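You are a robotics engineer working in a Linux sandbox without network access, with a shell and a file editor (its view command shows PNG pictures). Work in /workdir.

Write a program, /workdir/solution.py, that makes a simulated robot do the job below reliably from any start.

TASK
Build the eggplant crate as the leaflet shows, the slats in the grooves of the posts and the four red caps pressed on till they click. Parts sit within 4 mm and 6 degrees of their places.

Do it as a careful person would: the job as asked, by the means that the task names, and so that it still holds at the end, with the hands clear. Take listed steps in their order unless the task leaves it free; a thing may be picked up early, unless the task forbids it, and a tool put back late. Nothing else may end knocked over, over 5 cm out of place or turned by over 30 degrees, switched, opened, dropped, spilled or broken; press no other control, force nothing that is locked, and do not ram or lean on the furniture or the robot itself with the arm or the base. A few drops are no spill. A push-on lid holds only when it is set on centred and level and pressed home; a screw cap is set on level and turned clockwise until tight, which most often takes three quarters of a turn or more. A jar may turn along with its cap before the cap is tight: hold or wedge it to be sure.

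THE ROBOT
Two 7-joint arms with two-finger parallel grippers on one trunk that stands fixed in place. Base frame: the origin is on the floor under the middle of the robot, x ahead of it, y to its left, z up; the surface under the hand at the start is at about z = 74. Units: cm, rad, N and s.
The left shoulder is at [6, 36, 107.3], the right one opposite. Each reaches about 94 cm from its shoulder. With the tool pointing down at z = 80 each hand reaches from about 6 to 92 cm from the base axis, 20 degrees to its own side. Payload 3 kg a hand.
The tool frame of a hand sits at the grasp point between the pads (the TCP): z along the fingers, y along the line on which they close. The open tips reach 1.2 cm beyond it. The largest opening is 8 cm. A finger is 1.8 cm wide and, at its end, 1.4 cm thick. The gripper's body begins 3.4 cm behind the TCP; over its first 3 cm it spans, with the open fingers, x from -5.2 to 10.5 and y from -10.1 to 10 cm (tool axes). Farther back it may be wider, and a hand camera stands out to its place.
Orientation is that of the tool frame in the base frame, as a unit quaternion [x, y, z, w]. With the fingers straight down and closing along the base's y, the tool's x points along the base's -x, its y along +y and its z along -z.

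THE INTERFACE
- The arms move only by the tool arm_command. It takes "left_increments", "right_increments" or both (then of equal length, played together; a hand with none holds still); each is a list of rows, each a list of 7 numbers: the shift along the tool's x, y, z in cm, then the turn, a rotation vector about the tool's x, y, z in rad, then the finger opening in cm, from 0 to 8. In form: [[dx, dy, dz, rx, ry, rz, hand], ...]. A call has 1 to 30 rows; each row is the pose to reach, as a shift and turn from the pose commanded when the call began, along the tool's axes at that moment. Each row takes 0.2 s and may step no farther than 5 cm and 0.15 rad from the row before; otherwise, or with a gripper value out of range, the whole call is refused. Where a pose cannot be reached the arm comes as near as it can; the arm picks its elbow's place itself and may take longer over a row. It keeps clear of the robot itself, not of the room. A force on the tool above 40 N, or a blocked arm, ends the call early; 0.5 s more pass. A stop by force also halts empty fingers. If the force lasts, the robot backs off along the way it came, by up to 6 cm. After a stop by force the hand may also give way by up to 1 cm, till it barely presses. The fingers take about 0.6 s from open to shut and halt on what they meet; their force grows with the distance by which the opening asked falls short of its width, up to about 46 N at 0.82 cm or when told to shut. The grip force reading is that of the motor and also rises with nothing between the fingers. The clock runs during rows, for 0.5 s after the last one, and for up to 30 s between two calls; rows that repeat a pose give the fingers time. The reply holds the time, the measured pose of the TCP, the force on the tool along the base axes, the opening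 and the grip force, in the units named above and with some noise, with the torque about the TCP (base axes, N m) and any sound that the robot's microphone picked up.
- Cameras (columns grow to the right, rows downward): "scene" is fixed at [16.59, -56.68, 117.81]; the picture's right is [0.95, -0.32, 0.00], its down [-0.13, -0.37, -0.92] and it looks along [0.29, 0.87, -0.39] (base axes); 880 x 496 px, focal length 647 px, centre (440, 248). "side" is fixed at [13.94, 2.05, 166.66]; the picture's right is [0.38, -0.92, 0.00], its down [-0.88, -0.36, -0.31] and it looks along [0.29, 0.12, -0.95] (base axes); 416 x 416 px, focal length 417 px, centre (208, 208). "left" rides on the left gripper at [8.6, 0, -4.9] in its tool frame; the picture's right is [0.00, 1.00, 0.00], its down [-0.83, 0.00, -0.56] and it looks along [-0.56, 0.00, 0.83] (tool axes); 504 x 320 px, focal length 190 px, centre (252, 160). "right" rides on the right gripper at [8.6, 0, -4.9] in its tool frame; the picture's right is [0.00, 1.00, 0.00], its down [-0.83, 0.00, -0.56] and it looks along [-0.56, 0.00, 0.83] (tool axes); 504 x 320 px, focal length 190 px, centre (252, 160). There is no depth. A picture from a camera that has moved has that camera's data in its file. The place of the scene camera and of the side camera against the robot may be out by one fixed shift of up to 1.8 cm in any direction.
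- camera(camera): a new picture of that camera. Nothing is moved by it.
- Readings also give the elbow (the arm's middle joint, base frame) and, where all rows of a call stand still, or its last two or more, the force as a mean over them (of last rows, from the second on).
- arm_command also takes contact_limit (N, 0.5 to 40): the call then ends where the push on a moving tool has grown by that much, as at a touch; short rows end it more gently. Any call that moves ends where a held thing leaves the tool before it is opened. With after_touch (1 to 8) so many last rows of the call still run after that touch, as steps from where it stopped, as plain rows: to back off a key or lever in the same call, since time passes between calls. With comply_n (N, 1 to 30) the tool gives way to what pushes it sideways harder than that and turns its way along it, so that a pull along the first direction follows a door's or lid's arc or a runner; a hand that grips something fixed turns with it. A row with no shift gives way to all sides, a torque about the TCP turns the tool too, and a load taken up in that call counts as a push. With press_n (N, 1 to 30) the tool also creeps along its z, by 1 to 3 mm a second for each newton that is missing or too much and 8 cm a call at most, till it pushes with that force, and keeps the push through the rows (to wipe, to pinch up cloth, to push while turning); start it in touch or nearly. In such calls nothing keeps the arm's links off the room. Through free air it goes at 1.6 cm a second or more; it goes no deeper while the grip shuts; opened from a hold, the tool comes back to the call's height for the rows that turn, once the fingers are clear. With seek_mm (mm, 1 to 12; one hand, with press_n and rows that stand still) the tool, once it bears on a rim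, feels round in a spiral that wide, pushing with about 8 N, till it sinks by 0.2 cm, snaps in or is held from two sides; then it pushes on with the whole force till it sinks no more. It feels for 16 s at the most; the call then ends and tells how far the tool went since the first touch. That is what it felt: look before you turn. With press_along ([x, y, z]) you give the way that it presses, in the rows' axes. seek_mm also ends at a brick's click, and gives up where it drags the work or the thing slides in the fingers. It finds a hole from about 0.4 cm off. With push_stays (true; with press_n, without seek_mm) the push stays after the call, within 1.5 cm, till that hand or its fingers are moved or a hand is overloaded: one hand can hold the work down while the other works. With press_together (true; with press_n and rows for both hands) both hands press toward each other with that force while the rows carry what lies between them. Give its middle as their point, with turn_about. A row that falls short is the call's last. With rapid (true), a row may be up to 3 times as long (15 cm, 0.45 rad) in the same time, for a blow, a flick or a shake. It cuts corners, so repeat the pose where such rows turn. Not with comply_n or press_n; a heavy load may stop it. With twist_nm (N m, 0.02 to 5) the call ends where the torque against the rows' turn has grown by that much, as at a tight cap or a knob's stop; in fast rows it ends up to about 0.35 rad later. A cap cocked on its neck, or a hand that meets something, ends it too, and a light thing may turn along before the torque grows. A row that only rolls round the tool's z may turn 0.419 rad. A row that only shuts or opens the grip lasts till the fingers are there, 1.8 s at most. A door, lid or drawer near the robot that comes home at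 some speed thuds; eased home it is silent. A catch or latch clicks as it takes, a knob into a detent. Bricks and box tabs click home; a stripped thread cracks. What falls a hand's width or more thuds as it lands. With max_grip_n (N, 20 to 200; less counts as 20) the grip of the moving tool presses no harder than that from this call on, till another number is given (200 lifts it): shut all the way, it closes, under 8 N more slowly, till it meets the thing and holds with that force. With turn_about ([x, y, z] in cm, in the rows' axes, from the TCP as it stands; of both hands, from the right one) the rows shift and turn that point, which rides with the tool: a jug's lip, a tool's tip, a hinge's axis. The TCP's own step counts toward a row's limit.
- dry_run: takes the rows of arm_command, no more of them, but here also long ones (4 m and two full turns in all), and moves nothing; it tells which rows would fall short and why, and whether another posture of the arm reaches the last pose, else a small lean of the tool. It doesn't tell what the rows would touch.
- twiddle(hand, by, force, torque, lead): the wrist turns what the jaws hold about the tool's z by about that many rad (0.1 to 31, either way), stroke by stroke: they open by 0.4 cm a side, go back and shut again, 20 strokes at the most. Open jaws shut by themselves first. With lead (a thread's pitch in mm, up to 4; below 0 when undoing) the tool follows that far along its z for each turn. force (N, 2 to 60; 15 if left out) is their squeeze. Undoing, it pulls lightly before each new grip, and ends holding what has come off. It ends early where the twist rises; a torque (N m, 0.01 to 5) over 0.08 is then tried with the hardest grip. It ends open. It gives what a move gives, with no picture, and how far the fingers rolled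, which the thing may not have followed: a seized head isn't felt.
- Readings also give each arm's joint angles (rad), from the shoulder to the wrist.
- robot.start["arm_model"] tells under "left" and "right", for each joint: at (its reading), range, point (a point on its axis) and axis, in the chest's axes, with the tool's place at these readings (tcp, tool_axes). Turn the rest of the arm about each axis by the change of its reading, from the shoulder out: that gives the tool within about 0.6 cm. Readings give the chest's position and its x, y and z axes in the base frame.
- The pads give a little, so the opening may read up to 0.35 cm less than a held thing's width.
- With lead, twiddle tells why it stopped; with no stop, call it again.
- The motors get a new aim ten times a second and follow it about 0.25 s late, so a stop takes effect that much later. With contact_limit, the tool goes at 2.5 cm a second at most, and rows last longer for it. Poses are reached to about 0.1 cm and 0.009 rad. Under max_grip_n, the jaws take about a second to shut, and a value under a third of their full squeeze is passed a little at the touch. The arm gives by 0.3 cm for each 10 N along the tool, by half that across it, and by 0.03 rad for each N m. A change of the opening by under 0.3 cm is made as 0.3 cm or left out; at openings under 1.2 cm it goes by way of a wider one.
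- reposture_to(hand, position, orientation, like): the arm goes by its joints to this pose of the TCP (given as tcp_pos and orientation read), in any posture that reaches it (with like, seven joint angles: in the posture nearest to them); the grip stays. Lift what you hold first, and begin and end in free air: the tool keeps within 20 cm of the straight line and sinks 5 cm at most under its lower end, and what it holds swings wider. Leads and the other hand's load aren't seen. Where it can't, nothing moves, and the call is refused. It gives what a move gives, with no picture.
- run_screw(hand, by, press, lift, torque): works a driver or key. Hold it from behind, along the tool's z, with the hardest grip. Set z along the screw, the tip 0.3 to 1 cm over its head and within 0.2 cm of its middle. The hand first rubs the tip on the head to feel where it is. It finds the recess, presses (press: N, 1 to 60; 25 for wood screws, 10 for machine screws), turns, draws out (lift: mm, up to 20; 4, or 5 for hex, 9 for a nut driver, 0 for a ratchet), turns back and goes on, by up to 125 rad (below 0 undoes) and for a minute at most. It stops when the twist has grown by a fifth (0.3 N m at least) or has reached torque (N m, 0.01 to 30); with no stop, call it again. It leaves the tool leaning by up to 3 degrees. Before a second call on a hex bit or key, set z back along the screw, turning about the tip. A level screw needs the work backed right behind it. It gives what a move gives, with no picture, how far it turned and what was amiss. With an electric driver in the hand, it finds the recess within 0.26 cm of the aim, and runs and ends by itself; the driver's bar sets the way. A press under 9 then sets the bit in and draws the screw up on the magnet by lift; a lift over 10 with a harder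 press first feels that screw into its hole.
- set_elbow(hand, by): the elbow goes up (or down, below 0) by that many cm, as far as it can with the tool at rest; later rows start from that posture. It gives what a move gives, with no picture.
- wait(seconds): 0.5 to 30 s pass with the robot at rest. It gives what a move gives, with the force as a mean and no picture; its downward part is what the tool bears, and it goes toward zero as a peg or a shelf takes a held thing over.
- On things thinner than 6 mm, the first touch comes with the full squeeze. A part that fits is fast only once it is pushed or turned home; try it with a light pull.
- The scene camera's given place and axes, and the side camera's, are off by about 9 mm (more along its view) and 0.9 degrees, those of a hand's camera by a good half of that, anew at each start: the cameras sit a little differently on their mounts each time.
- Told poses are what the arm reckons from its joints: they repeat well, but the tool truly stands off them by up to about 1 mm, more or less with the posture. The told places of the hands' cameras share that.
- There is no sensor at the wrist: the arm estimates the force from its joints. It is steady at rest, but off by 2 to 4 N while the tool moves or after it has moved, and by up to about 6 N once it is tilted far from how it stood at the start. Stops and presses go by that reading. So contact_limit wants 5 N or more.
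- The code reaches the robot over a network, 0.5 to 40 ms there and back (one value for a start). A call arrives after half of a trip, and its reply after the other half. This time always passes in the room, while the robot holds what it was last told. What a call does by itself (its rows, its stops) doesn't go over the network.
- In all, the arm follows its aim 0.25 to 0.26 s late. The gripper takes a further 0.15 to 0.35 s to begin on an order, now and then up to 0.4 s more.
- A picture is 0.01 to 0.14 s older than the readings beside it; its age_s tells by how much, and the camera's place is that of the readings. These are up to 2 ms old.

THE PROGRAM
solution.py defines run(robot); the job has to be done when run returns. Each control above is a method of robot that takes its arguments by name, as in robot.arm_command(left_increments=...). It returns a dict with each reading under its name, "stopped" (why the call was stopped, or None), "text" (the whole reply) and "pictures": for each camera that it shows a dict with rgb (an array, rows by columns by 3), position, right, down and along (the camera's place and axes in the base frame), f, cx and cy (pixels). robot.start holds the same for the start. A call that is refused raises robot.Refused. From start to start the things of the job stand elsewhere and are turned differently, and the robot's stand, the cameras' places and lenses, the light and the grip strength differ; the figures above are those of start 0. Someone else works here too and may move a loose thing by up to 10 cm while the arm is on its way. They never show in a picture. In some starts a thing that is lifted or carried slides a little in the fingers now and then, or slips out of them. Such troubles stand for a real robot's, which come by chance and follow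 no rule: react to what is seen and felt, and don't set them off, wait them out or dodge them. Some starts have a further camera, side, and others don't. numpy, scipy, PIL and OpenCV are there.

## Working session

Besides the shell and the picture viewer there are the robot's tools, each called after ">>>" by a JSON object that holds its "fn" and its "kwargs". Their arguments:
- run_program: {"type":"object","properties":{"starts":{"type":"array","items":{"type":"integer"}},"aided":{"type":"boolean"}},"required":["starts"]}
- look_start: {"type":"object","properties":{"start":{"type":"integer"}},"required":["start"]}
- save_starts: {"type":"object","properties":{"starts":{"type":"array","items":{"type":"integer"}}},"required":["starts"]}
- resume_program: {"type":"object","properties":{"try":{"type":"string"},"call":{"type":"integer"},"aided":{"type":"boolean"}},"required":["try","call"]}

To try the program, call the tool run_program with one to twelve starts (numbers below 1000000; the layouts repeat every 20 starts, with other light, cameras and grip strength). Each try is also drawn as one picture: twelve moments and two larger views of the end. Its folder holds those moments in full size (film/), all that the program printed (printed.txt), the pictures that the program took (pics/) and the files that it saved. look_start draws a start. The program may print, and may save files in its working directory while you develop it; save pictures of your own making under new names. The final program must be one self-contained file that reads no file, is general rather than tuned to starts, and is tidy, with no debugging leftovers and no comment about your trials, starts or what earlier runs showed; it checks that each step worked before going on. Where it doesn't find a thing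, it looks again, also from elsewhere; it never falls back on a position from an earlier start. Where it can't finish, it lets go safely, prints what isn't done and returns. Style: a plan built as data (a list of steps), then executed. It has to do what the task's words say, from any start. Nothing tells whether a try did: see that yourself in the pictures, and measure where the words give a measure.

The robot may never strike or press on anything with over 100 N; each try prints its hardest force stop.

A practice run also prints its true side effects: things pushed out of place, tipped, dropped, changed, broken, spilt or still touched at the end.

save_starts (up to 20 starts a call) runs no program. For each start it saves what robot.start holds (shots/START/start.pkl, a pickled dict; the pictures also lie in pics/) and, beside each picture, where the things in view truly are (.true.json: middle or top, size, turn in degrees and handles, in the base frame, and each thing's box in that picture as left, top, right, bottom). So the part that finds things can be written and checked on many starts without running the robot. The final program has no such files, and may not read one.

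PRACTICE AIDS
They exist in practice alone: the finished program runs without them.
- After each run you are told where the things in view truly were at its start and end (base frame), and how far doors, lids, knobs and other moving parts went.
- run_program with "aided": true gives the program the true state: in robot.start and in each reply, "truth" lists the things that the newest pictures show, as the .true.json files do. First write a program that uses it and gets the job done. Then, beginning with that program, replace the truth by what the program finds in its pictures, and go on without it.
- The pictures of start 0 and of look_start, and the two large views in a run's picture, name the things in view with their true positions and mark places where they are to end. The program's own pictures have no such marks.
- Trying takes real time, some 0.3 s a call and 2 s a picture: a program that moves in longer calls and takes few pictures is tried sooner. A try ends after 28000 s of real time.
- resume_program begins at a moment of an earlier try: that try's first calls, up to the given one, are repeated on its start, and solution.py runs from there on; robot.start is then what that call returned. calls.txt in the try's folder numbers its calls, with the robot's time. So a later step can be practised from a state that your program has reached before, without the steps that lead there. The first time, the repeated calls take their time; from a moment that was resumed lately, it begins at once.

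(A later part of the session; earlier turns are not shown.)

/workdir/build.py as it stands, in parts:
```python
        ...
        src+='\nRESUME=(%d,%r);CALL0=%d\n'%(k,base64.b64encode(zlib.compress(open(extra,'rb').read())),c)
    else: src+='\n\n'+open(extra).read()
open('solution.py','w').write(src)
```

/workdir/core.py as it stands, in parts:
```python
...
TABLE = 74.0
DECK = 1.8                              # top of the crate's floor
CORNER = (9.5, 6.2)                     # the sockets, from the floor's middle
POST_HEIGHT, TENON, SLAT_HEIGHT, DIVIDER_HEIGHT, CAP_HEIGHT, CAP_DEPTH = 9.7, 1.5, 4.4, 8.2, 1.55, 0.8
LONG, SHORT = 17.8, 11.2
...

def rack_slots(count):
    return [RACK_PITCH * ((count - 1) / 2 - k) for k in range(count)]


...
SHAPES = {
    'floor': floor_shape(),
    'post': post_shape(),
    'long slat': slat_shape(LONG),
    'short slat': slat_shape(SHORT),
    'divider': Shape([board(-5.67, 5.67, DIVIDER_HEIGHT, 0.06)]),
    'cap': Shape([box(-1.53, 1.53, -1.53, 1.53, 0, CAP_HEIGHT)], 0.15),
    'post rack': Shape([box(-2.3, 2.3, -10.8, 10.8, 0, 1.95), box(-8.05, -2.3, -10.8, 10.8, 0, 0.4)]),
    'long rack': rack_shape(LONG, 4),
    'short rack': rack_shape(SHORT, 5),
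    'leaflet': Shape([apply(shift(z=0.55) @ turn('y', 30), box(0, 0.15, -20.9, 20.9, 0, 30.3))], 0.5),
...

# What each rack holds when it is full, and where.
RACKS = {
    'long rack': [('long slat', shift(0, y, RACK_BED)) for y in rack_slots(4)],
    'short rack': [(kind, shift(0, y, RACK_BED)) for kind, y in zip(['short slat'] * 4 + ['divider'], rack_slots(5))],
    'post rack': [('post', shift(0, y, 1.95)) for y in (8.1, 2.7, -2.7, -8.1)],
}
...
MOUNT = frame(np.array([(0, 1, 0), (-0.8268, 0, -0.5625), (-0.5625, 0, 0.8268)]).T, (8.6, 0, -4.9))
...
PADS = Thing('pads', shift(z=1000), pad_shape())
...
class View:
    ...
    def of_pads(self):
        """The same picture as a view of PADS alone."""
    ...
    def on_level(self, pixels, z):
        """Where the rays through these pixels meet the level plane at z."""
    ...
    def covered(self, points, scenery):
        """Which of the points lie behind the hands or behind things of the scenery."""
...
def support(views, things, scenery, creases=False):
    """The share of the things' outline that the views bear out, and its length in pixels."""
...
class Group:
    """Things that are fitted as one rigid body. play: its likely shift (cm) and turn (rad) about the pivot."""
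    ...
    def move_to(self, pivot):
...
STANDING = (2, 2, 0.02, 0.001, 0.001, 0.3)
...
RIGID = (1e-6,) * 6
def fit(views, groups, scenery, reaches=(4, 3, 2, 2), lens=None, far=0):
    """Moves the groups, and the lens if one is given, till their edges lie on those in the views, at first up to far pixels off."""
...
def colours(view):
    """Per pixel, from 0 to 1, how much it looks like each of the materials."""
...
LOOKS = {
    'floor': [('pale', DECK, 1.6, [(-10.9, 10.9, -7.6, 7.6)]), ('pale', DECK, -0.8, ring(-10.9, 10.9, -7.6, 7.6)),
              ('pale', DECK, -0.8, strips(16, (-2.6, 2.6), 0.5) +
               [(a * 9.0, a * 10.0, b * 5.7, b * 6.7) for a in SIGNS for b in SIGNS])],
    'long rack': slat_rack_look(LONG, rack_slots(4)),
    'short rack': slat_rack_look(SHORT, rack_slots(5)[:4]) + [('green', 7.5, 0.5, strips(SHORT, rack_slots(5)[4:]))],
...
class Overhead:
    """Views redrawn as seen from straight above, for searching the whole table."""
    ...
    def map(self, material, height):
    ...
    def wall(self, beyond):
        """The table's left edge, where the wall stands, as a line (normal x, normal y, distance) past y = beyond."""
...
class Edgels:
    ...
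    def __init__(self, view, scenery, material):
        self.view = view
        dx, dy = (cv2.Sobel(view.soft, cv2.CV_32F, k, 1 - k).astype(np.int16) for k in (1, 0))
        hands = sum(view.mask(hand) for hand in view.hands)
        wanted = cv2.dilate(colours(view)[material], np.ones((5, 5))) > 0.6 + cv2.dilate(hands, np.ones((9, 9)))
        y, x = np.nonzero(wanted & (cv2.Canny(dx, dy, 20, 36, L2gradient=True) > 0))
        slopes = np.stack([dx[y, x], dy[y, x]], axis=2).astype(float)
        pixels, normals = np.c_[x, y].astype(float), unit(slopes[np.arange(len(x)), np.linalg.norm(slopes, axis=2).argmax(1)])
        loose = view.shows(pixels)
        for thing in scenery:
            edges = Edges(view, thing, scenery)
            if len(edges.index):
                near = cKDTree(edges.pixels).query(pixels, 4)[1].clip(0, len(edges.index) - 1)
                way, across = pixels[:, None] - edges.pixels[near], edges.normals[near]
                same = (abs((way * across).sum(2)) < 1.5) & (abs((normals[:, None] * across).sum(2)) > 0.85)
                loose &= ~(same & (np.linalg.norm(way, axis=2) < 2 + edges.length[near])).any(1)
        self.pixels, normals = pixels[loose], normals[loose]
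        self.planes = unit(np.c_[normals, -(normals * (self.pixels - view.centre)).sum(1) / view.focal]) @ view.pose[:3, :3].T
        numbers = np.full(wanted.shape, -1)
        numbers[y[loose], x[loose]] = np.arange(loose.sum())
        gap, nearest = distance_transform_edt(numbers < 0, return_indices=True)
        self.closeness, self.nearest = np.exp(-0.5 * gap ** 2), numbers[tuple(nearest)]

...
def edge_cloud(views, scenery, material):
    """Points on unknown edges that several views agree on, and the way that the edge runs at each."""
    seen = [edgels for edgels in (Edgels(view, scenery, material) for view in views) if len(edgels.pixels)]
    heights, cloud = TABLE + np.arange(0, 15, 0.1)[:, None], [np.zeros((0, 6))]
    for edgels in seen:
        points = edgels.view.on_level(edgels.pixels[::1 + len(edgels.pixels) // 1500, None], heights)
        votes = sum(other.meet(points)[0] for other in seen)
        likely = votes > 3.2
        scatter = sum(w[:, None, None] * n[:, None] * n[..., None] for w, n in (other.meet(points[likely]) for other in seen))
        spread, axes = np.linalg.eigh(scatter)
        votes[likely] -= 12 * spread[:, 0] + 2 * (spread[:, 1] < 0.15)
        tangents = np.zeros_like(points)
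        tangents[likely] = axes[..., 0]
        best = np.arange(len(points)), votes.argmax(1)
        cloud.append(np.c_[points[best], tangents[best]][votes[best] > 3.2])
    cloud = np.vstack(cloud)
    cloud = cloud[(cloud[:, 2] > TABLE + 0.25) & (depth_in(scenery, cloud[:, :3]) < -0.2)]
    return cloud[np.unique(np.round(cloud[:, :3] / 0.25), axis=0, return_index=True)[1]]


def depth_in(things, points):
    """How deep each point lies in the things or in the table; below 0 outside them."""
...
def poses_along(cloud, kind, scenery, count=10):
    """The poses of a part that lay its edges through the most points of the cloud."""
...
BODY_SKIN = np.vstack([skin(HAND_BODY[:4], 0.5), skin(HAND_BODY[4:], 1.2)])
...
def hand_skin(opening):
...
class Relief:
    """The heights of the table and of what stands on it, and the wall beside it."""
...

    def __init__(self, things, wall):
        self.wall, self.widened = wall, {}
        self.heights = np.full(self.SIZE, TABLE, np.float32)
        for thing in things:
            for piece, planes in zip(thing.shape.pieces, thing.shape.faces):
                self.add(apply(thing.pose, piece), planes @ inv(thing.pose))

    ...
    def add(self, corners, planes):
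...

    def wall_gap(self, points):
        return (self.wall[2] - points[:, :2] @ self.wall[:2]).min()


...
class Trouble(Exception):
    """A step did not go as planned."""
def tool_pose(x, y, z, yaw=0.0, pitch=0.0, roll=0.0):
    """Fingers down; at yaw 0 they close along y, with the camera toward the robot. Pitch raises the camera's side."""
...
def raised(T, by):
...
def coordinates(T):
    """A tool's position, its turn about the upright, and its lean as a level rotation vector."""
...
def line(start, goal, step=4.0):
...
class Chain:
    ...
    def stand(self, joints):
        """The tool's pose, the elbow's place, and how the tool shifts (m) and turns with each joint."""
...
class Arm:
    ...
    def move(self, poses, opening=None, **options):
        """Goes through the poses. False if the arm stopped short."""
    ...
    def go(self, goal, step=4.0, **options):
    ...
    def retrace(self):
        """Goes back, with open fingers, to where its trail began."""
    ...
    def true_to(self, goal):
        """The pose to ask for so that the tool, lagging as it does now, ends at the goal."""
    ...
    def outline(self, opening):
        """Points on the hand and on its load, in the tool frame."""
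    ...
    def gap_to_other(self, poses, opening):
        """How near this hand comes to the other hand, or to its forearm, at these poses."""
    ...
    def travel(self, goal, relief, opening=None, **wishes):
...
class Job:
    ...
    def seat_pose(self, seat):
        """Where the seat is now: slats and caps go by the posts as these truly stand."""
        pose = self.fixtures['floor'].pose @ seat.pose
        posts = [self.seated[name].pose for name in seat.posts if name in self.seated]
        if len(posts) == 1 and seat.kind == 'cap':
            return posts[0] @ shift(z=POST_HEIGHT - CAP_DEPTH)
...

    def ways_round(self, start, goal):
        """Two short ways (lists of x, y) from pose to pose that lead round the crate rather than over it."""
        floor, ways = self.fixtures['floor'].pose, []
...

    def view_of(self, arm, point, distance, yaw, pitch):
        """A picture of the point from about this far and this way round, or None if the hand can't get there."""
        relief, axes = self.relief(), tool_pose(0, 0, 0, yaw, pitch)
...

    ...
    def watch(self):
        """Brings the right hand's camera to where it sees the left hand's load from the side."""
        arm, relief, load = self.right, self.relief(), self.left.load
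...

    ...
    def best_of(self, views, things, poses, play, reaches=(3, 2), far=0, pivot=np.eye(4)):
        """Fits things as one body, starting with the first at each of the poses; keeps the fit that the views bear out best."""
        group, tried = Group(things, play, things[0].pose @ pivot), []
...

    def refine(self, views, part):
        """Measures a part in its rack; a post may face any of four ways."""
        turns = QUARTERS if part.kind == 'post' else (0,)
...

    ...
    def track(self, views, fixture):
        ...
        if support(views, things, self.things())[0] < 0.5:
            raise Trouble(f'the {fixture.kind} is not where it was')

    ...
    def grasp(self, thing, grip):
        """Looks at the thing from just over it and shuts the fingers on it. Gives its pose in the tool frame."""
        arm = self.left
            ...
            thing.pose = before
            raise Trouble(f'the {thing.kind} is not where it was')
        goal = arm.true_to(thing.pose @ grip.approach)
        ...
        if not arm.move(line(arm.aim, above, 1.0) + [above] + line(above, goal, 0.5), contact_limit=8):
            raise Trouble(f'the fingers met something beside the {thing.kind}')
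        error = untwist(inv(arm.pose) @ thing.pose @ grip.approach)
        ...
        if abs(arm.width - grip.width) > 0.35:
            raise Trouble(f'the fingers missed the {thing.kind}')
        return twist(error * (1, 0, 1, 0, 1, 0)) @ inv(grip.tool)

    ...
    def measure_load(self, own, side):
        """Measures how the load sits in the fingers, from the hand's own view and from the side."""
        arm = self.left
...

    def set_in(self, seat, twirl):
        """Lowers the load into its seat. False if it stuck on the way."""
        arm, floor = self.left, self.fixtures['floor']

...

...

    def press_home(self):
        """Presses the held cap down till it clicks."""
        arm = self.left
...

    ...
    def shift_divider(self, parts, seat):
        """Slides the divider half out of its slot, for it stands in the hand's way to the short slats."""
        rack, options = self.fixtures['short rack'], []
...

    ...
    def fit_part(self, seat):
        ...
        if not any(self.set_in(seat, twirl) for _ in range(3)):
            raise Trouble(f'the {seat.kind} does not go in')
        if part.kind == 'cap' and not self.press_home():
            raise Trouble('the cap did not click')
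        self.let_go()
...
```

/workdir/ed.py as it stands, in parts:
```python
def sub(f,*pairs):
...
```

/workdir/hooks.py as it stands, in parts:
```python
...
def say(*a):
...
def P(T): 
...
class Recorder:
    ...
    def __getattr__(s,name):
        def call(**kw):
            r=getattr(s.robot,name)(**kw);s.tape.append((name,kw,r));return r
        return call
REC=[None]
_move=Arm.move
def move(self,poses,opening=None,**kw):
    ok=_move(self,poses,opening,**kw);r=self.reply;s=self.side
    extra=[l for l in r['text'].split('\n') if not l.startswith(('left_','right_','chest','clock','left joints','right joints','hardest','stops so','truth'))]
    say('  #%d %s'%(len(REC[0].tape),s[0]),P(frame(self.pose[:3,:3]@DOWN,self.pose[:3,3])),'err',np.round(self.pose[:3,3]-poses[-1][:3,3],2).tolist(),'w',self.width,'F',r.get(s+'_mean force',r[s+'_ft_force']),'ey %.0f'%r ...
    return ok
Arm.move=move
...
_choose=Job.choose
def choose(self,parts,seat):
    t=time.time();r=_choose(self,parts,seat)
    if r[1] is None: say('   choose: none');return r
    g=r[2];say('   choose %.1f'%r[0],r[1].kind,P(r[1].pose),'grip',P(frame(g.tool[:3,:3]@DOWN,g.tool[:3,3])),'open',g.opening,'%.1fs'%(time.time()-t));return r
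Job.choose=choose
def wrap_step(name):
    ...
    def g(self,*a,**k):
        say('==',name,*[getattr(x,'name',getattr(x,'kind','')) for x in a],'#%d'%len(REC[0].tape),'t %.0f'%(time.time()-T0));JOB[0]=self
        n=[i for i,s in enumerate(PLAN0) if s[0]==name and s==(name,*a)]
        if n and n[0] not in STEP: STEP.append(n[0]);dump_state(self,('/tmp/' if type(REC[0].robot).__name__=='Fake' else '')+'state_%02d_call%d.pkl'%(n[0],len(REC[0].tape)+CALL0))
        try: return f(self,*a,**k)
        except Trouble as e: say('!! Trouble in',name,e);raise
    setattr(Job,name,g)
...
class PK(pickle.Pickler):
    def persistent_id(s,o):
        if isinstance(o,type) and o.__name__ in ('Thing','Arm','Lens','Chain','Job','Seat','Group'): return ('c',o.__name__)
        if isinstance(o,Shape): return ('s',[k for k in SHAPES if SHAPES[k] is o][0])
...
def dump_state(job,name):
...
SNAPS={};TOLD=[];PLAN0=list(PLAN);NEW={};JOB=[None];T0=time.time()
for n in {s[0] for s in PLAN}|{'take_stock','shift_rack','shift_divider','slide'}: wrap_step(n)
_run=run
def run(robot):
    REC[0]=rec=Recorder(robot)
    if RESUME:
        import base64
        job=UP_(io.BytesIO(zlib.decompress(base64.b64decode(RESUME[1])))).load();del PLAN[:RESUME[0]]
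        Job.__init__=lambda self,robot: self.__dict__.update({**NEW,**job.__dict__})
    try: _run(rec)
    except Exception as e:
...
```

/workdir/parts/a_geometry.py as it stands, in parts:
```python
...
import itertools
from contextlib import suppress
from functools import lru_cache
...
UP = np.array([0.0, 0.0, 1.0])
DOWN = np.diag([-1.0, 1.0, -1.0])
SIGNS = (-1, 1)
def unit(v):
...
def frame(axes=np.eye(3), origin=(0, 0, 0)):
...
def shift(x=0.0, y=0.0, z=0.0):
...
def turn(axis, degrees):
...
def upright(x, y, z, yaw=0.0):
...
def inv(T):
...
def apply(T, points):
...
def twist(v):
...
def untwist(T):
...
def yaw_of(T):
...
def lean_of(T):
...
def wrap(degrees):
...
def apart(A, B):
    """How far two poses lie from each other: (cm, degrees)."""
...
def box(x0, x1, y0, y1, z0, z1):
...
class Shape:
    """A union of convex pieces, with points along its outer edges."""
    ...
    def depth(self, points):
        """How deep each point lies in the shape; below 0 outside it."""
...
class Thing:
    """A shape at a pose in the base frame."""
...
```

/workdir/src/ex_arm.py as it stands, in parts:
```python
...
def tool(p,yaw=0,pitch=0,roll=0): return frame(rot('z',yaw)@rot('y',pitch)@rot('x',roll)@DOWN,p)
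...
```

View /workdir/v/a.png

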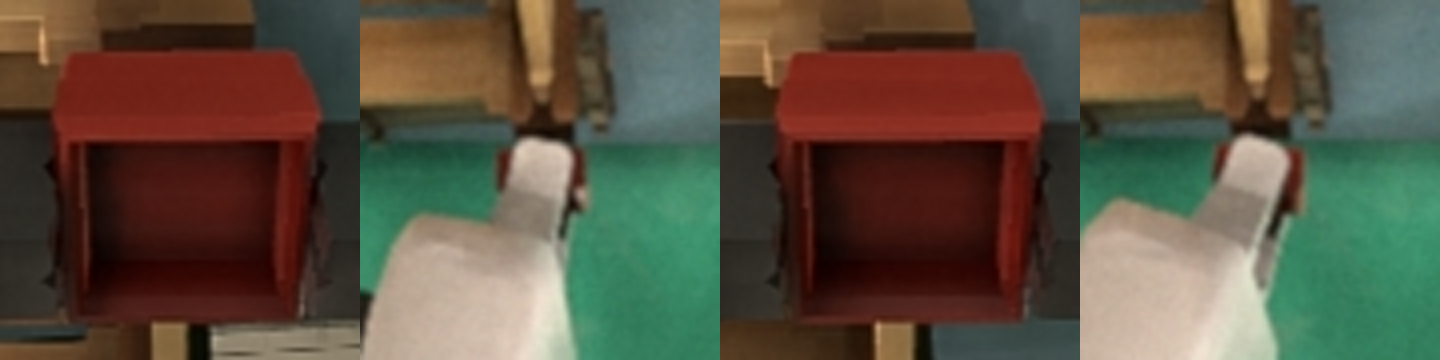

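```bash
cd /workdir; python - <<'E'
from ed import sub
sub('parts/b_kit.py',
("""def rack_slots(count):""","""def cap_shape(outer=1.53, inner=1.25):
    \"\"\"Origin in the middle of the socket's rim.\"\"\"
    walls = [box(a * inner, a * outer, -outer, outer, 0, CAP_DEPTH) for a in SIGNS]
    walls += [box(-inner, inner, a * inner, a * outer, 0, CAP_DEPTH) for a in SIGNS]
    return Shape([box(-outer, outer, -outer, outer, CAP_DEPTH, CAP_HEIGHT), *walls], 0.15)


def rack_slots(count):"""),
("Shape([box(-1.53, 1.53, -1.53, 1.53, 0, CAP_HEIGHT)], 0.15)","cap_shape()"),
("""# What each rack holds""","""# The parts: how many there are, and what they look like.
KIT = {'long slat': (4, 'wood'), 'post': (4, 'wood'), 'short slat': (4, 'wood'), 'divider': (1, 'green'), 'cap': (4, 'red')}
QUARTERS = (0, 90, 180, 270)


def turns_of(kind, yaws, flips=(0,)):
    \"\"\"Turns of a part about its middle.\"\"\"
    middle = shift(*SHAPES[kind].middle)
    return [middle @ turn('z', yaw) @ turn('x', flip) @ inv(middle) for flip in flips for yaw in yaws]


# The turns that leave a part the same, and those that leave it nearly the same to look at.
ALIKE = {'post': [np.eye(4)], 'cap': turns_of('cap', QUARTERS),
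         **{kind: turns_of(kind, (0, 180), (0, 180)) for kind in ('long slat', 'short slat', 'divider')}}
MISTAKABLE = {'post': [shift(z=z) @ T for z in (0, -1.5, 1.5) for T in turns_of('post', QUARTERS, (0, 180))],
              'cap': turns_of('cap', (0, 90), QUARTERS),
              **{kind: [shift(x, 0, z) for x in (0, -1.5, 1.5) for z in (0, -0.5, 0.5)] for kind in ('long slat', 'short slat', 'divider')}}

# What each rack holds"""))
sub('parts/d_search.py',
("""        dx, dy = (cv2.Sobel(view.soft, cv2.CV_32F, k, 1 - k).astype(np.int16) for k in (1, 0))
""","""        dx, dy = (cv2.Sobel(100 * np.log(view.soft + 20), cv2.CV_32F, k, 1 - k).astype(np.int16) for k in (1, 0))
"""),("cv2.Canny(dx, dy, 20, 36,","cv2.Canny(dx, dy, 28, 45,"),
("""    cloud = cloud[(cloud[:, 2] > TABLE + 0.25) & (depth_in(scenery, cloud[:, :3]) < -0.2)]
""","""    leaflet = [thing for thing in scenery if thing.kind == 'leaflet']
    cloud = cloud[(depth_in(scenery, cloud[:, :3]) < -0.22) & ((depth_in(leaflet, cloud[:, :3]) < -0.7) | (cloud[:, 2] < TABLE + 0.8))]
    cloud = cloud[(cloud[:, :2] > TABLE_AREA[0]).all(1) & (cloud[:, :2] < TABLE_AREA[1]).all(1)]
"""))
sub('parts/b_kit.py',("DECK = 1.8 ","TABLE_AREA = (20, -26), (95, 70)\nDECK = 1.8 "))
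sub('parts/e_arm.py',
("""    def __init__(self, things, wall):
        self.wall, self.widened = wall, {}
        self.heights = np.full(self.SIZE, TABLE, np.float32)
""","""    def __init__(self, things, wall, level=TABLE):
        self.wall, self.widened = wall, {}
        self.heights = np.full(self.SIZE, level, np.float32)
"""),
("""    def wall_gap(self, points):""","""    def buries(self, thing):
        \"\"\"Whether something lies on top of the thing.\"\"\"
        own = cv2.erode(Relief([thing], self.wall).heights, np.ones((3, 3)))
        return ((own > TABLE) & (self.heights > own + 0.3)).sum() > 30

    def free_spots(self, radius, count=3):
        \"\"\"Places on the table with this much room, far from all that is tall, where the left hand works with ease.\"\"\"
        low, tall = (distance_transform_edt(self.heights[::4, ::4] < TABLE + z) * 4 * self.CELL for z in (0.1, 4))
        grid = self.ORIGIN + 4 * self.CELL * np.moveaxis(np.indices(low.shape), 0, -1)
        room = np.minimum.reduce([low, self.wall[2] - grid @ self.wall[:2], grid[..., 0] - 29, grid[..., 1] + 18])
        merit = np.minimum(room - radius, 3) + np.minimum(np.minimum(tall, self.wall[2] - grid @ self.wall[:2]), 13)
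        merit -= 0.5 * np.maximum(abs(np.linalg.norm(grid - (6, 36), axis=2) - 52) - 14, 0) + 100 * (room < radius)
        for _ in range(count):
            spot = grid[np.unravel_index(merit.argmax(), merit.shape)]
            if merit.max() > -10:
                yield spot
            merit[np.linalg.norm(grid - spot, axis=2) < 6] = -100

    def wall_gap(self, points):"""))
E
cat > parts/f_plan.py <<'E'


# ------------------------------------------------------------------ grips

def tightness(relief, points):
    """0 with room all round the points, more as it gets tight, infinite without room."""
    gap = relief.wall_gap(points)
    for cost, margin in ((0, 0.875), (1, 0.5), (3, 0.25)):
        if gap > margin and relief.rise(points, margin) < -0.2:
            return cost
    return np.inf


def strain(arm, pose, *heights):
    """What speaks against the arm's going to the pose and to these heights over it."""
    lean = 180 - lean_of(pose)
    ease = min(arm.ease(raised(pose, height)) for height in (0, *heights)) if lean < 92 else 0
    return 3 * (1 - ease) + 0.08 * max(lean - 35, 0) if ease > 0.1 else np.inf


class Grip:
    """A way to take a thing. tool: the tool's pose in its frame; nudge: how the shutting fingers turn it first.

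    A grip that isn't firm leaves the thing at some angle in the fingers. A shallow one needs the tips right down on what it lies on."""

    def __init__(self, tool, nudge, width, opening, cost, firm=True, shallow=False):
        self.tool, self.approach, self.width, self.opening = tool, nudge @ tool, width, round(opening, 1)
        self.cost, self.firm, self.shallow = cost, firm, shallow


def grips_from_above(width, opening, top, bite, along=(0,), across=(0,), yaws=(0, 180), pitches=range(-30, 31, 5), nudges=()):
    """Grips whose tips go as far as bite under the top. A nudge is (axis, degrees, extra opening)."""
    grips = []
    for x, y, yaw, pitch, (axis, angle, extra) in itertools.product(along, across, yaws, pitches, [('x', 0, 0), *nudges]):
        tips = 1.2 * np.cos(np.radians(pitch)) + 0.9 * abs(np.sin(np.radians(pitch)))
        cost = 0.25 * np.hypot(x, y) + 0.04 * abs(pitch - 5) + 4 * extra
        grips.append(Grip(tool_pose(x, y, top - bite + tips, yaw, pitch), turn(axis, angle), width, opening + extra, cost))
    return sorted(grips, key=lambda grip: grip.cost)


LEANS = [('x', 5, 0.3), ('x', -5, 0.3)]

# The grips for things that stand as they should.
GRIPS = {
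    'post': grips_from_above(2.4, 4.0, POST_HEIGHT, 2.6, yaws=QUARTERS),
    'long slat': grips_from_above(0.7, 1.9, SLAT_HEIGHT - 0.5, 1.8, (0, -2, 2, -4, 4, -6, 6), nudges=LEANS),
    'short slat': grips_from_above(0.7, 1.9, SLAT_HEIGHT - 0.5, 1.8, (0, -1, 1, -2, 2, -2.5, 2.5, -3, 3), nudges=LEANS),
    'divider': grips_from_above(0.7, 2.4, DIVIDER_HEIGHT, 2.0, (0, -2, 2)),
    'cap': grips_from_above(3.1, 4.6, CAP_HEIGHT, 1.3, yaws=QUARTERS, nudges=[('z', 8, 0.3), ('z', -8, 0.3)]),
    'long rack': grips_from_above(1.0, 3.0, 2.07, 1.0, (-8.1, 8.1), (0, -3.4, 3.4), (90, 270), range(-20, 21, 10)),
    'short rack': grips_from_above(1.0, 3.0, 2.07, 1.0, (-4.8, 4.8), (-1.7, 1.7, -5.1, 5.1), (90, 270), range(-20, 21, 10)),
}


class Pinch:
    """Two opposite faces of a part, round a point between them. The fingers set them square if they are off by less than give."""

    def __init__(self, kind, axis, width, point, give=-1):
        self.axis, self.width, self.point, self.give = np.eye(3)[axis], width, np.array(point, float), give
        grid = np.mgrid[-2.45:2.5:0.1, -2.45:2.5:0.1].reshape(2, -1).T @ np.delete(np.eye(3), axis, 0) + point
        self.faces = [face[SHAPES[kind].depth(face) > 0] for face in (grid + side * (width / 2 - 0.1) * self.axis for side in SIGNS)]

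    def area(self, tool):
        """How much of the faces, in square cm, the pads of a tool at this pose would cover."""
        seen = [apply(inv(tool), face) for face in self.faces]
        return 0.01 * min(((abs(face[:, 0]) < 0.9) & (abs(face[:, 2] - 0.3) < 0.9)).sum() for face in seen)


def slat_pinches(kind, length):
    places = np.linspace(1.1 - length / 2, length / 2 - 1.1, int(length / 1.6))
    return [Pinch(kind, 1, 0.7, (x, 0, SLAT_HEIGHT / 2), 22) for x in places] + \
           [Pinch(kind, 2, 3.4 if abs(x) < length / 2 - 2.4 else SLAT_HEIGHT, (x, 0, SLAT_HEIGHT / 2)) for x in places]


PINCHES = {
    'post': [Pinch('post', axis, 2.4, (0, 0, z), 9) for axis in (0, 1) for z in (1.0, 3.0, 5.0, 7.0, 8.6)],
    'long slat': slat_pinches('long slat', LONG),
    'short slat': slat_pinches('short slat', SHORT),
    'divider': [Pinch('divider', 1, 0.7, (x, 0, z), 22) for x in (-4.4, -2, 0, 2, 4.4) for z in (1.2, 4.1, 7.0)],
    'cap': [Pinch('cap', axis, 3.1, (0, 0, z), 9) for axis in (0, 1) for z in (0.2, 0.8, 1.45)] + [Pinch('cap', 2, CAP_HEIGHT, (0, 0, 0.78))],
}


def loose_grips(part, relief):
    """The grips that there is room for on a part that lies any way up. The relief includes the part."""
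    grips, skews = [], (0, -8, 8, -25, 25, 45) if part.kind == 'cap' else (0, -8, 8)
    for pinch, side in itertools.product(PINCHES[part.kind], SIGNS):
        point, axis = apply(part.pose, pinch.point), part.pose[:3, :3] @ pinch.axis * side
        slope, yaw = np.degrees(np.arcsin(axis[2])), np.degrees(np.arctan2(-axis[0], axis[1]))
        rolls = {round(slope - np.clip(slope, -less, less)) for less in (0, 8, 20, 50)}
        for roll, skew, pitch in itertools.product([roll for roll in rolls if abs(roll) < 35], skews, range(-60, 61, 10)):
            axes = turn('z', yaw + skew) @ turn('x', roll) @ turn('y', pitch) @ frame(DOWN)
            off = np.degrees(np.arccos(min(axes[:3, 1] @ axis, 1)))
            way = unit(UP - axes[2, 1] * axes[:3, 1])
            for extra in (1.3, 2.2, 3.2)[:1 + int(off > 5) + int(off > 15)] if off < 52 else ():
                opening = round(pinch.width + extra, 1)
                rise = max(relief.rise(apply(shift(*point) @ axes, hand_skin(opening)), 0.25) + 0.22, 0)
                approach = inv(part.pose) @ shift(*(point + way * rise / way[2])) @ axes
                area = pinch.area(approach) if rise < 3.5 else 0
                if area > 0.25:
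                    firm, middle = off <= pinch.give and area > 0.8, shift(*pinch.point)
                    nudge = middle @ twist(np.r_[0, 0, 0, np.cross(pinch.axis * side, approach[:3, 1]) * firm]) @ inv(middle)
                    cost = 0.2 * np.linalg.norm(point - part.middle) + 0.03 * abs(pitch) + 0.08 * (off + abs(roll)) + 3 * max(1.8 - area, 0)
                    grips.append(Grip(inv(nudge) @ approach, nudge, pinch.width, opening, cost, firm, rise > 0 and area < 1.2))
                    break
    return sorted(grips, key=lambda grip: grip.cost)


# ------------------------------------------------------------------ places for parts

class Seat:
    """The place of a part on a base: the floor, a rack or, with None, the table. entry: how far over it the part first meets that."""

    def __init__(self, name, kind, pose, entry, base='floor', posts=(), may_fall=0.0, turns=None, cost=0.0):
        self.name, self.kind, self.pose, self.entry, self.base = name, kind, pose, entry, base
        self.posts, self.may_fall, self.turns, self.cost = posts, may_fall, turns or ALIKE[kind], cost

    def release(self, relief, tool, opening):
        """What speaks against letting go with the tool at this pose, and how much higher it must stay for want of room."""
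        best = (np.inf, 0.0)
        for height in np.arange(0, self.may_fall + 0.01, 0.4):
            if 2 * height < best[0]:
                best = min(best, (tightness(relief, apply(raised(tool, height), hand_skin(round(opening, 1)))) + 2 * height, height))
        return best


VICE = frame(np.array([(0, 0, 1), (1, 0, 0), (0, 1, 0)]).T, (47, 2, 99))


class Vice(Seat):
    """The right hand, held level and rolled by some degrees, as a place for a slat: it takes the slat's end, to turn it on edge."""

    def __init__(self, kind, roll):
        self.tool, corners = VICE @ turn('z', roll), SHAPES[kind].corners
        pose = self.tool @ turn('y', -90) @ shift(corners[:, 0].max() - 1.0, 0, -corners[:, 2].max() / 2)
        super().__init__('right hand', kind, pose, 0, None, cost=3)
        self.hand = cKDTree(apply(self.tool, hand_skin(2.6)))

    def release(self, relief, tool, opening):
        gap = self.hand.query(apply(tool, hand_skin(round(opening, 1))[::3]), distance_upper_bound=3)[0].min()
        return (max(3 - gap, 0) + 0.06 * (180 - lean_of(tool)) if gap > 0.9 else np.inf), 0.0


def rack_seats(kind):
    rack = next(name for name, held in RACKS.items() if kind in dict(held))
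    entry, turns = (TENON, turns_of(kind, range(0, 360, 30))) if kind == 'post' else (1.3, None)
    return [Seat('rack', kind, place, entry, rack, turns=turns, cost=2) for _, place in RACKS[rack]]


def table_seats(kind, spot):
    """Ways to lay a part down at a spot on the table, the more costly the farther it then is from standing as it should."""
    shape, seats = SHAPES[kind], []
    lies = {'post': [(90, 15)], 'cap': [(0, 0), (90, 10), (180, 20)]}.get(kind, [(0, 10), (90, 25)])
    for (tilt, cost), yaw in itertools.product(lies, range(0, 360, 30)):
        pose = turn('z', yaw) @ turn('y' if kind in ('post', 'cap') else 'x', tilt) @ shift(*-shape.middle)
        pose = shift(*spot, TABLE - apply(pose, shape.corners)[:, 2].min()) @ pose
        seats.append(Seat('table', kind, pose, 0.5, None, may_fall=0.8, turns=turns_of(kind, QUARTERS) if kind == 'post' else None, cost=cost))
    return seats


def post_seat(a, b):
    yaw = {(-1, -1): 0, (1, -1): 90, (1, 1): 180, (-1, 1): -90}[a, b]
    return Seat(('post', a, b), 'post', upright(a * CORNER[0], b * CORNER[1], DECK, yaw), TENON)


def slat_seat(length, side, ring):
    kind, z = length + ' slat', ring * SLAT_HEIGHT
    pose = upright(0, side * CORNER[1], DECK + z) if length == 'long' else upright(side * CORNER[0], 0, DECK + z, 90)
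    posts = [('post', end, side) if length == 'long' else ('post', side, end) for end in SIGNS]
    return Seat((kind, side, ring), kind, pose, POST_HEIGHT - z, posts=posts, may_fall=4.0 if ring == 0 else 0.0)


def cap_seat(a, b):
    pose = shift(a * CORNER[0], b * CORNER[1], DECK + POST_HEIGHT - CAP_DEPTH)
    return Seat(('cap', a, b), 'cap', pose, CAP_DEPTH, posts=[('post', a, b)])


# ------------------------------------------------------------------ the plan

CORNERS = list(itertools.product(SIGNS, SIGNS))

PLAN = [
    ('survey',),
    *(('fit_part', post_seat(*corner)) for corner in CORNERS),
    *(('fit_part', slat_seat(length, side, ring)) for ring in (0, 1) for length in ('long', 'short') for side in SIGNS),
    ('fit_part', Seat(('divider',), 'divider', upright(0, 0, DECK, 90), POST_HEIGHT)),
    ('restore_racks',),
    *(('fit_part', cap_seat(*corner)) for corner in CORNERS),
    ('clear_hands',),
]

SEATS = [step[1] for step in PLAN if step[0] == 'fit_part']
E
cat > parts/g_job.py <<'E'


# ------------------------------------------------------------------ knowing what is where

IN_RACK = (0.2, 0.2, 0.02, 0.02, 0.01, 0.05)
IN_SOCKET = (0.06, 0.06, 0.01, 0.005, 0.005, 0.04)
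IN_HAND = (0.5, 0.05, 0.5, 0.005, 0.1, 0.01)
IN_HAND_ROUGHLY = (0.5, 0.2, 0.5, 0.2, 0.1, 0.1)
ON_TABLE = (1.0, 1.0, 0.02, 0.005, 0.005, 0.2)
LOOSE = (0.5, 0.5, 0.5, 0.15, 0.15, 0.15)
FREE = (0.3, 0.3, 0.3, 0.05, 0.05, 0.05)
STILL = (0.1, 0.1, 0.1, 0.01, 0.01, 0.01)

PARKED = tool_pose(42, -42, 106, 50, -10)
HIGH_UP = [tool_pose(44, 18, 110, 0, 20), tool_pose(60, 18, 110, 0, 15)]
ALL_ROUND = ((0, 10), (65, 20), (-60, 5), (-120, 10), (-180, 25))


class Scene:
    """The two arms, and what they have seen."""

    def __init__(self, robot):
        self.left, self.right = Arm(robot, 'left'), Arm(robot, 'right')
        self.left.other, self.right.other = self.right, self.left
        self.fixtures = {}          # floor, racks and leaflet by kind
        self.parts = []
        self.base = {}              # part -> the floor or rack that it stands in
        self.seated = {}            # seat's name -> part
        self.wall = np.array([0, 1.0, 52.0])
        self.level = TABLE          # the height that the hands keep above, higher while parts may lie anywhere
        self.surveyed = False

    def things(self, without=()):
        return [thing for thing in [*self.fixtures.values(), *self.parts] if thing not in without]

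    def relief(self, *without):
        vice = [self.right.hand] if self.right.load else []
        return Relief(self.things((*without, self.left.load)) + vice, self.wall, self.level)

    def with_contents(self, thing):
        return [thing] + [part for part in self.parts if self.base.get(part) is thing]

    def missing(self):
        return [kind for kind, (count, _) in KIT.items() for _ in range(count - sum(part.kind == kind for part in self.parts))]

    def in_crate(self, part):
        return (abs(apply(inv(self.fixtures['floor'].pose) @ part.pose, part.shape.points)[:, :2]) < (10.7, 7.4)).all(1).any()

    def astray(self, part):
        """Whether a part is anywhere but in a rack, in its seat or, if it is a cap, upright beside the crate."""
        return part not in self.base and (part.kind != 'cap' or lean_of(part.pose) > 10 or self.in_crate(part))

    def seat_pose(self, seat):
        """Where the seat is now: slats and caps go by the posts as these truly stand."""
        pose = self.fixtures[seat.base].pose @ seat.pose if seat.base else seat.pose
        posts = [self.seated[name].pose for name in seat.posts if name in self.seated]
        if len(posts) == 1 and seat.kind == 'cap':
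            return posts[0] @ shift(z=POST_HEIGHT - CAP_DEPTH)
        if len(posts) == 2:
            a, b = (apply(inv(pose) @ post, (0, 0, POST_HEIGHT)) for post in posts)
            return pose @ upright(*(a + b)[:2] / 2, 0, np.degrees(np.arctan((b - a)[1] / (b - a)[0])))
        return pose

    def sits_in(self, part, seat):
        middle = shift(*part.shape.middle)
        gaps = [apart(self.seat_pose(seat) @ twirl @ middle, part.pose @ middle) for twirl in seat.turns]
        return part.kind == seat.kind and any(distance < 0.35 and angle < 5.5 for distance, angle in gaps)

    # ---- looking

    def view_of(self, arm, point, distance, yaw, pitch):
        """A picture of the point from about this far and this way round, or None if the hand can't get there."""
        relief, axes = self.relief(), tool_pose(0, 0, 0, yaw, pitch)
        goal = shift(*(point - apply(axes @ MOUNT, (0, 0, distance)))) @ axes
        hand, inward = arm.outline(8), unit(np.array([50, 20 * arm.sign]) - goal[:2, 3])
        for way in range(0, 15, 2):
            pose = shift(*way * inward) @ goal
            pose = raised(pose, max(relief.rise(apply(pose, hand), 2.5) + 2.5, 0))
            route = arm.ease(pose) > 0.2 and relief.wall_gap(apply(pose, hand)) > 2.5 and arm.route(pose, relief, 8)
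            if route:
                arm.follow(route, 8)
                return arm.look()
        return None

    def views_of(self, arm, point, distance, angles=ALL_ROUND):
        return [view for view in [self.view_of(arm, point, distance, yaw, pitch) for yaw, pitch in angles] if view]

    def watch(self):
        """Brings the right hand's camera to where it sees the left hand's load from the side."""
        arm, relief, load = self.right, self.relief(), self.left.load
        options = []
        for yaw, distance in itertools.product(range(0, 111, 10), (22, 25, 28, 31, 35)):
            axes = tool_pose(0, 0, 0, yaw, -35)
            pose = shift(*(load.middle - 1.5 * UP - apply(axes @ MOUNT, (0, 0, distance)))) @ axes
            options.append((distance / (abs(axes[:3, 0] @ self.left.pose[:3, 1]) + 0.3) + 0.05 * abs(yaw - 70), pose))
        for _, pose in sorted(options, key=lambda option: option[0]):
            roomy = arm.ease(pose) > 0.2 and relief.rise(apply(pose, arm.outline(8)), 1.5) < -2
            if roomy and arm.gap_to_other([raised(pose, height) for height in (0, 5, 10)], 8) > 3:
                route = arm.route(pose, relief, 8)
                if route and arm.gap_to_other([raised(T, height) for T in route[2] for height in (0, 5)], 8) > 2.5:
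                    with suppress(Trouble):
                        arm.follow(route, 8)
                    return

    def best_of(self, views, things, poses, play, reaches=(3, 2), far=0, pivot=None):
        """Fits things as one body, starting with the first at each of the poses; keeps the fit that the views bear out best."""
        pivot = shift(*things[0].shape.middle * (play in (LOOSE, FREE, STILL))) if pivot is None else pivot
        group, tried = Group(things, play, things[0].pose @ pivot), []
        for pose in poses:
            group.move_to(pose @ pivot)
            group.origin = group.pivot
            fit(views, [group], self.things(), reaches, far=far)
            share, length = support(views, things, self.things(), creases=True)
            tried.append(((share - 0.6) * length if share > 0.6 else share - 1, share, group.pivot))
        _, share, pose = max(tried, key=lambda result: result[0])
        group.move_to(pose)
        return share

    def refine(self, views, part):
        """Measures a part in its rack; a post may face any of four ways."""
        turns = QUARTERS if part.kind == 'post' else (0,)
        return self.best_of(views, [part], [part.pose @ turn('z', angle) for angle in turns], IN_RACK)

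    def track(self, views, fixture):
        things = self.with_contents(fixture)
        fit(views, [Group(things, STANDING)], self.things(), (4, 3, 2), far=8)
        if support(views, things, self.things())[0] < 0.5:
            raise Trouble(f'the {fixture.kind} is not where it was')

    def measure_load(self, own, side, firm):
        """Measures how the load sits in the fingers, from the hand's own view and from the side."""
        arm = self.left
        part, pivot, play = arm.load, inv(arm.hold), IN_HAND if firm else IN_HAND_ROUGHLY
        if self.best_of([own, side], [part], [part.pose], play, (3, 2), 0, pivot) < 0.8:
            slides = [own.tool @ turn(axis, angle) @ arm.hold for axis in ('y' if firm else 'xy') for angle in range(-32, 33, 8)]
            first = part.pose
            self.best_of([side], [part], slides, play, (3, 3, 2), 12, pivot)
            self.best_of([own, side], [part], [first, part.pose], play, (3, 2), 0, pivot)
        arm.hold = inv(own.tool) @ part.pose

    # ---- the first look round

    def survey(self):
        if self.surveyed:
            return
        self.right.go(PARKED)
        self.right.trail, self.parts, self.base, views = [], [], {}, []
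        for pose in HIGH_UP:
            self.left.go(pose, opening=8)
            views.append(self.left.look())
        self.find_fixtures(views)
        floor, lens = self.fixtures['floor'], self.left.lens
        views += self.views_of(self.left, floor.pose[:3, 3], 22, ((0, 0), (70, 25), (-90, 0), (-180, 25), (-135, 0), (-45, 30)))
        for kind in RACKS:
            views += self.views_of(self.left, self.fixtures[kind].pose[:3, 3], 24, [(-20, 15)])
        fit(views, [Group([floor], STANDING)], self.things(), (6, 5, 4, 3), lens, 20)
        fit(views + [view.of_pads() for view in views], [Group([floor], STANDING), Group([PADS], RIGID)], self.things(), (5, 4, 3, 2, 2), lens)
        for kind in RACKS:
            rack = self.fixtures[kind]
            self.best_of(views, self.with_contents(rack), [rack.pose], STANDING, (4, 4, 3, 2), 12)
        fit(views, [Group([self.fixtures['leaflet']], (2, 2, 0.05, 0.001, 0.02, 0.1))], self.things(), (8, 6, 4, 3))
        for part in self.parts:
            self.refine(views, part)
        self.wall = Overhead(views).wall(self.fixtures['long rack'].pose[1, 3] + 5)
        self.find_caps(views)
        self.calibrate_right()
        self.surveyed = True

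    def calibrate_right(self):
        rack = self.fixtures['short rack']
        self.left.travel(tool_pose(42, 34, 104), self.relief())
        views = self.views_of(self.right, rack.pose[:3, 3], 24, ((0, 0), (130, 20), (70, -20)))
        groups = [Group(self.with_contents(self.fixtures[kind]), RIGID) for kind in ('short rack', 'floor')]
        fit(views, groups, self.things(), (6, 5, 4, 3, 2, 2), self.right.lens, 14)
        self.right.retrace()

    def find_fixtures(self, views):
        overhead = Overhead(views)
        free = np.ones(overhead.grid.shape[:2], bool)
        for kind, look in LOOKS.items():
            allowed = free
            if kind == 'leaflet':
                way = overhead.grid - self.fixtures['floor'].pose[:2, 3]
                allowed = (way[..., 0] > 5) & (way[..., 0] < 35) & (abs(way[..., 1]) < 25)
            _, pose = overhead.search(look, allowed, 1)[0]
            self.fixtures[kind] = Thing(kind, pose)
            free = free & (np.linalg.norm(overhead.grid - pose[:2, 3], axis=2) > 10)
            for held, place in RACKS.get(kind, []):
                self.parts.append(Thing(held, pose @ place))
                self.base[self.parts[-1]] = self.fixtures[kind]
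        self.wall = overhead.wall(self.fixtures['long rack'].pose[1, 3] + 5)

    def find_caps(self, views):
        """Finds the caps that stand on the table or on the plate of the posts' rack by their colour."""
        leaflet = self.fixtures['leaflet']
        for view in views:
            _, _, stats, centres = cv2.connectedComponentsWithStats((colours(view)['red'] > 0.5).astype(np.uint8))
            for area, centre in zip(stats[1:, cv2.CC_STAT_AREA], centres[1:]):
                spot = view.on_level(centre, TABLE + 1.2)
                size = area * (apply(inv(view.pose), spot)[2] / view.focal) ** 2
                caps = [part for part in self.parts if part.kind == 'cap']
                if not 4 < size < 30 or view.covered(spot[None], [leaflet])[0] or any(np.linalg.norm(cap.middle - spot) < 2.6 for cap in caps):
                    continue
                cap = Thing('cap', np.eye(4))
                if self.best_of(views, [cap], [upright(*spot[:2], TABLE + 0.1, yaw) for yaw in (0, 30, 60)], LOOSE, (8, 6, 4, 3, 2)) > 0.55:
                    self.settle(views, cap)
                    self.parts.append(cap)

    def settle(self, views, cap):
        """Sets a cap that stands nearly upright level on what is under it, unless the views speak against that."""
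        if lean_of(cap.pose) < 12:
            leaning, share = cap.pose, support(views, [cap], self.things(), creases=True)[0]
            under = self.relief(cap).rise(np.array([[*cap.pose[:2, 3], 0]]), 0)
            if self.best_of(views, [cap], [upright(*cap.pose[:2, 3], under, yaw_of(cap.pose))], STANDING) < share - 0.06:
                cap.pose = leaning

    # ---- looking again after a mishap

    def take_stock(self):
        """Checks that all is still where it was, and finds again what isn't."""
        arm, spot = self.left, np.r_[self.left.pose[:2, 3], TABLE + 2]
        arm.go(raised(arm.aim, np.clip(104 - arm.aim[2, 3], 0, 6)), 1.5)
        if not self.right.load:
            self.right.retrace()
        self.level = TABLE + 14
        views = self.views_of(arm, spot, 26)
        for pose in HIGH_UP[:0 if self.right.load else 2]:
            arm.travel(pose, self.relief(), 8)
            views.append(arm.look())
        self.drop_absent(views)
        for fixture in [None, *(self.fixtures[kind] for kind in ('floor', *RACKS))]:
            if self.missing():
                more = self.views_of(arm, fixture.middle, 28) if fixture else []
                self.search(more + views[-2:] if more else views)
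        self.level = TABLE
        for part in [part for part in self.parts if part not in self.base and part is not self.right.load]:
            if self.astray(part):
                self.inspect(part)

    def drop_absent(self, views):
        """Measures floor and racks anew, and forgets the parts that aren't where they were."""
        for kind in ('floor', *RACKS):
            things = self.with_contents(self.fixtures[kind])
            if self.best_of(views, things, [things[0].pose], STANDING, (4, 3, 2), 8) < 0.6:
                poses = [shift(x, y) @ things[0].pose @ turn('z', yaw) for x in (0, -2, 2) for y in (0, -2, 2) for yaw in (0, -10, 10)]
                self.best_of(views, things, poses, STANDING, (4, 3, 2), 12)
        for part in [part for part in self.parts if part is not self.right.load]:
            before, middle = part.pose, shift(*part.shape.middle)
            share = self.best_of(views, [part], [before], FREE)
            distance, angle = apart(before @ middle, part.pose @ middle)
            part.pose = before
            if share < 0.62 or distance > 0.35 or angle > 6:
                self.forget(part)

    def forget(self, part):
        self.parts.remove(part)
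        self.base.pop(part, None)
        self.seated = {name: other for name, other in self.seated.items() if other is not part}

    def search(self, views):
        """Searches the views for the missing parts; if there are several, each once more with the others in their places."""
        wanted = [Thing(kind, np.eye(4)) for kind in self.missing()]
        for part in wanted * min(len(wanted), 2):
            poses = [part.pose] if part in self.parts else []
            self.parts = [other for other in self.parts if other is not part]
            poses += poses_along(edge_cloud(views, self.things(), KIT[part.kind][1]), part.kind, self.things())
            if poses and self.best_of(views, [part], poses, LOOSE, (4, 3, 2, 2)) > 0.55 and self.orient(views, part) > 0.68:
                self.parts.append(part)
                if part.kind == 'cap':
                    self.settle(views, part)

    def orient(self, views, part):
        return self.best_of(views, [part], [part.pose @ twirl for twirl in MISTAKABLE[part.kind]], LOOSE, (3, 3, 2))

    def inspect(self, part):
        """Measures a stray part from near by; it may turn out to have fallen into a seat."""
        views = self.views_of(self.left, part.middle, 19)
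        self.best_of(views, [part], [part.pose], LOOSE, (4, 3, 2), 6)
        if self.orient(views, part) < 0.62:
            self.forget(part)
            return
        for seat in SEATS:
            if part.kind != 'cap' and seat.name not in self.seated and self.sits_in(part, seat):
                self.base[part], self.seated[seat.name] = self.fixtures['floor'], part
                part.pose = min((self.seat_pose(seat) @ twirl for twirl in seat.turns), key=lambda pose: apart(pose, part.pose)[1])
                self.best_of(views, [part], [part.pose], IN_SOCKET)


# ------------------------------------------------------------------ the job

Choice = namedtuple('Choice', 'cost part grip seat twirl', defaults=(np.inf, None, None, None, None))


class Job(Scene):
    def __init__(self, robot):
        super().__init__(robot)
        self.homes = {}             # rack -> where it stood before the hand slid it
        self.misses = []            # tool poses at which a grip has failed
        self.firm = True            # whether the left hand's load sits square in the fingers

    # ---- choosing

    def destination(self, part, grip, seats, relief, limit=np.inf):
        """The best of the seats for a part that is held in this way."""
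        best, yaw = Choice(limit), coordinates(part.pose @ grip.tool)[3]
        for seat in [seat for seat in seats if seat.cost < limit and (grip.firm or not seat.base)]:
            pose = self.seat_pose(seat)
            for twirl in seat.turns:
                put = pose @ twirl @ grip.tool
                cost = seat.cost + strain(self.left, put, seat.entry + 2)
                if cost < best.cost:
                    cost += abs(wrap(coordinates(put)[3] - yaw)) / 180 + seat.release(relief, put, grip.width + 1.2)[0]
                if cost < best.cost:
                    best = Choice(cost, part, grip, seat, twirl)
        return best

    def choose(self, parts, seats, any_grip=False):
        """The best way to take one of the parts and bring it to one of the seats."""
        best = Choice()
        for part in parts:
            relief = self.relief(part)
            burden = 10 * relief.buries(part)
            for grip in loose_grips(part, self.relief()) if any_grip else GRIPS[part.kind]:
                if burden + grip.cost >= best.cost:
                    break
                take = part.pose @ grip.approach
                cost = burden + grip.cost + tightness(relief, apply(take, hand_skin(grip.opening)))
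                if cost < best.cost and part.shape.depth(apply(grip.tool, BODY_SKIN)).max() < -0.4:
                    cost += strain(self.left, take, 7, 14) + sum(5 * np.exp(-d - a / 15) for d, a in (apart(take, T) for T in self.misses))
                    choice = self.destination(part, grip, seats, relief, best.cost - cost) if cost < best.cost else Choice()
                    if choice.part:
                        best = choice._replace(cost=cost + choice.cost)
        return best

    def spare_seats(self, part):
        """Where a part can be put for the time being."""
        relief, seats = self.relief(part), []
        for seat in rack_seats(part.kind) if part.kind != 'cap' else ():
            points = apply(self.seat_pose(seat), part.shape.points)
            if self.relief(part, self.fixtures[seat.base]).rise(points, 0.5) < 0:
                seats.append(seat)
        if part.kind in ('long slat', 'short slat', 'divider') and not self.right.load:
            seats += [Vice(part.kind, roll) for roll in (-90, -60, -120, -30)]
        for spot in relief.free_spots(part.shape.radius + 0.5):
            for seat in table_seats(part.kind, spot):
                if part.kind == 'post':
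                    again = seat.pose @ tool_pose(0, 0, 8.0, 0, -45)
                    seat.cost += min(tightness(relief, apply(raised(again, 0.6), hand_skin(3.7))) + strain(self.left, again), 12)
                seats.append(seat)
        return seats

    def ways_round(self, start, goal):
        """Two short ways (lists of x, y) from pose to pose that lead round the crate rather than over it."""
        floor, ways = self.fixtures['floor'].pose, []
        corners = [apply(floor, (a * 15, b * 12, 0)) for a, b in CORNERS]
        for stops in itertools.chain(*(itertools.permutations(corners, count) for count in range(3))):
            ends = apply(inv(floor), [start[:3, 3], *stops, goal[:3, 3]])[:, :2]
            over = [(abs(np.linspace(a, b, 30))[:, None] < np.add(CORNER, [[-1], [2]])).all(2).sum(1).mean() for a, b in zip(ends, ends[1:])]
            ways.append((np.linalg.norm(np.diff(ends, axis=0), axis=1) @ (1 + 2 * np.array(over)), [stop[:2] for stop in stops]))
        return [stops for _, stops in sorted(ways, key=lambda way: way[0])[:2]]

    # ---- taking and setting parts

    def grasp(self, thing, grip):
        """Looks at the thing from just over it and shuts the fingers on it. Gives its pose in the tool frame."""
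        arm = self.left
        if not self.right.load:
            self.right.retrace()
        self.misses.append(thing.pose @ grip.approach)
        arm.travel(raised(thing.pose @ grip.approach, 5), self.relief(), grip.opening, onward=5)
        views, before = [arm.look()], thing.pose
        if thing.kind in RACKS:
            self.track(views, thing)
        elif thing in self.base:
            self.track(views, self.base[thing])
            self.refine(views, thing)
        elif self.astray(thing):
            self.best_of(views, [thing], [before], STILL)
        else:
            self.best_of(views, [thing], [before], ON_TABLE, (4, 4, 3, 2), 12)
        if support(views, [thing], self.things())[0] < 0.55:
            thing.pose = before
            raise Trouble(f'the {thing.kind} is not where it was')
        goal = arm.true_to(thing.pose @ grip.approach)
        above, lowest = raised(goal, 3), raised(goal, -0.5 * grip.shallow)
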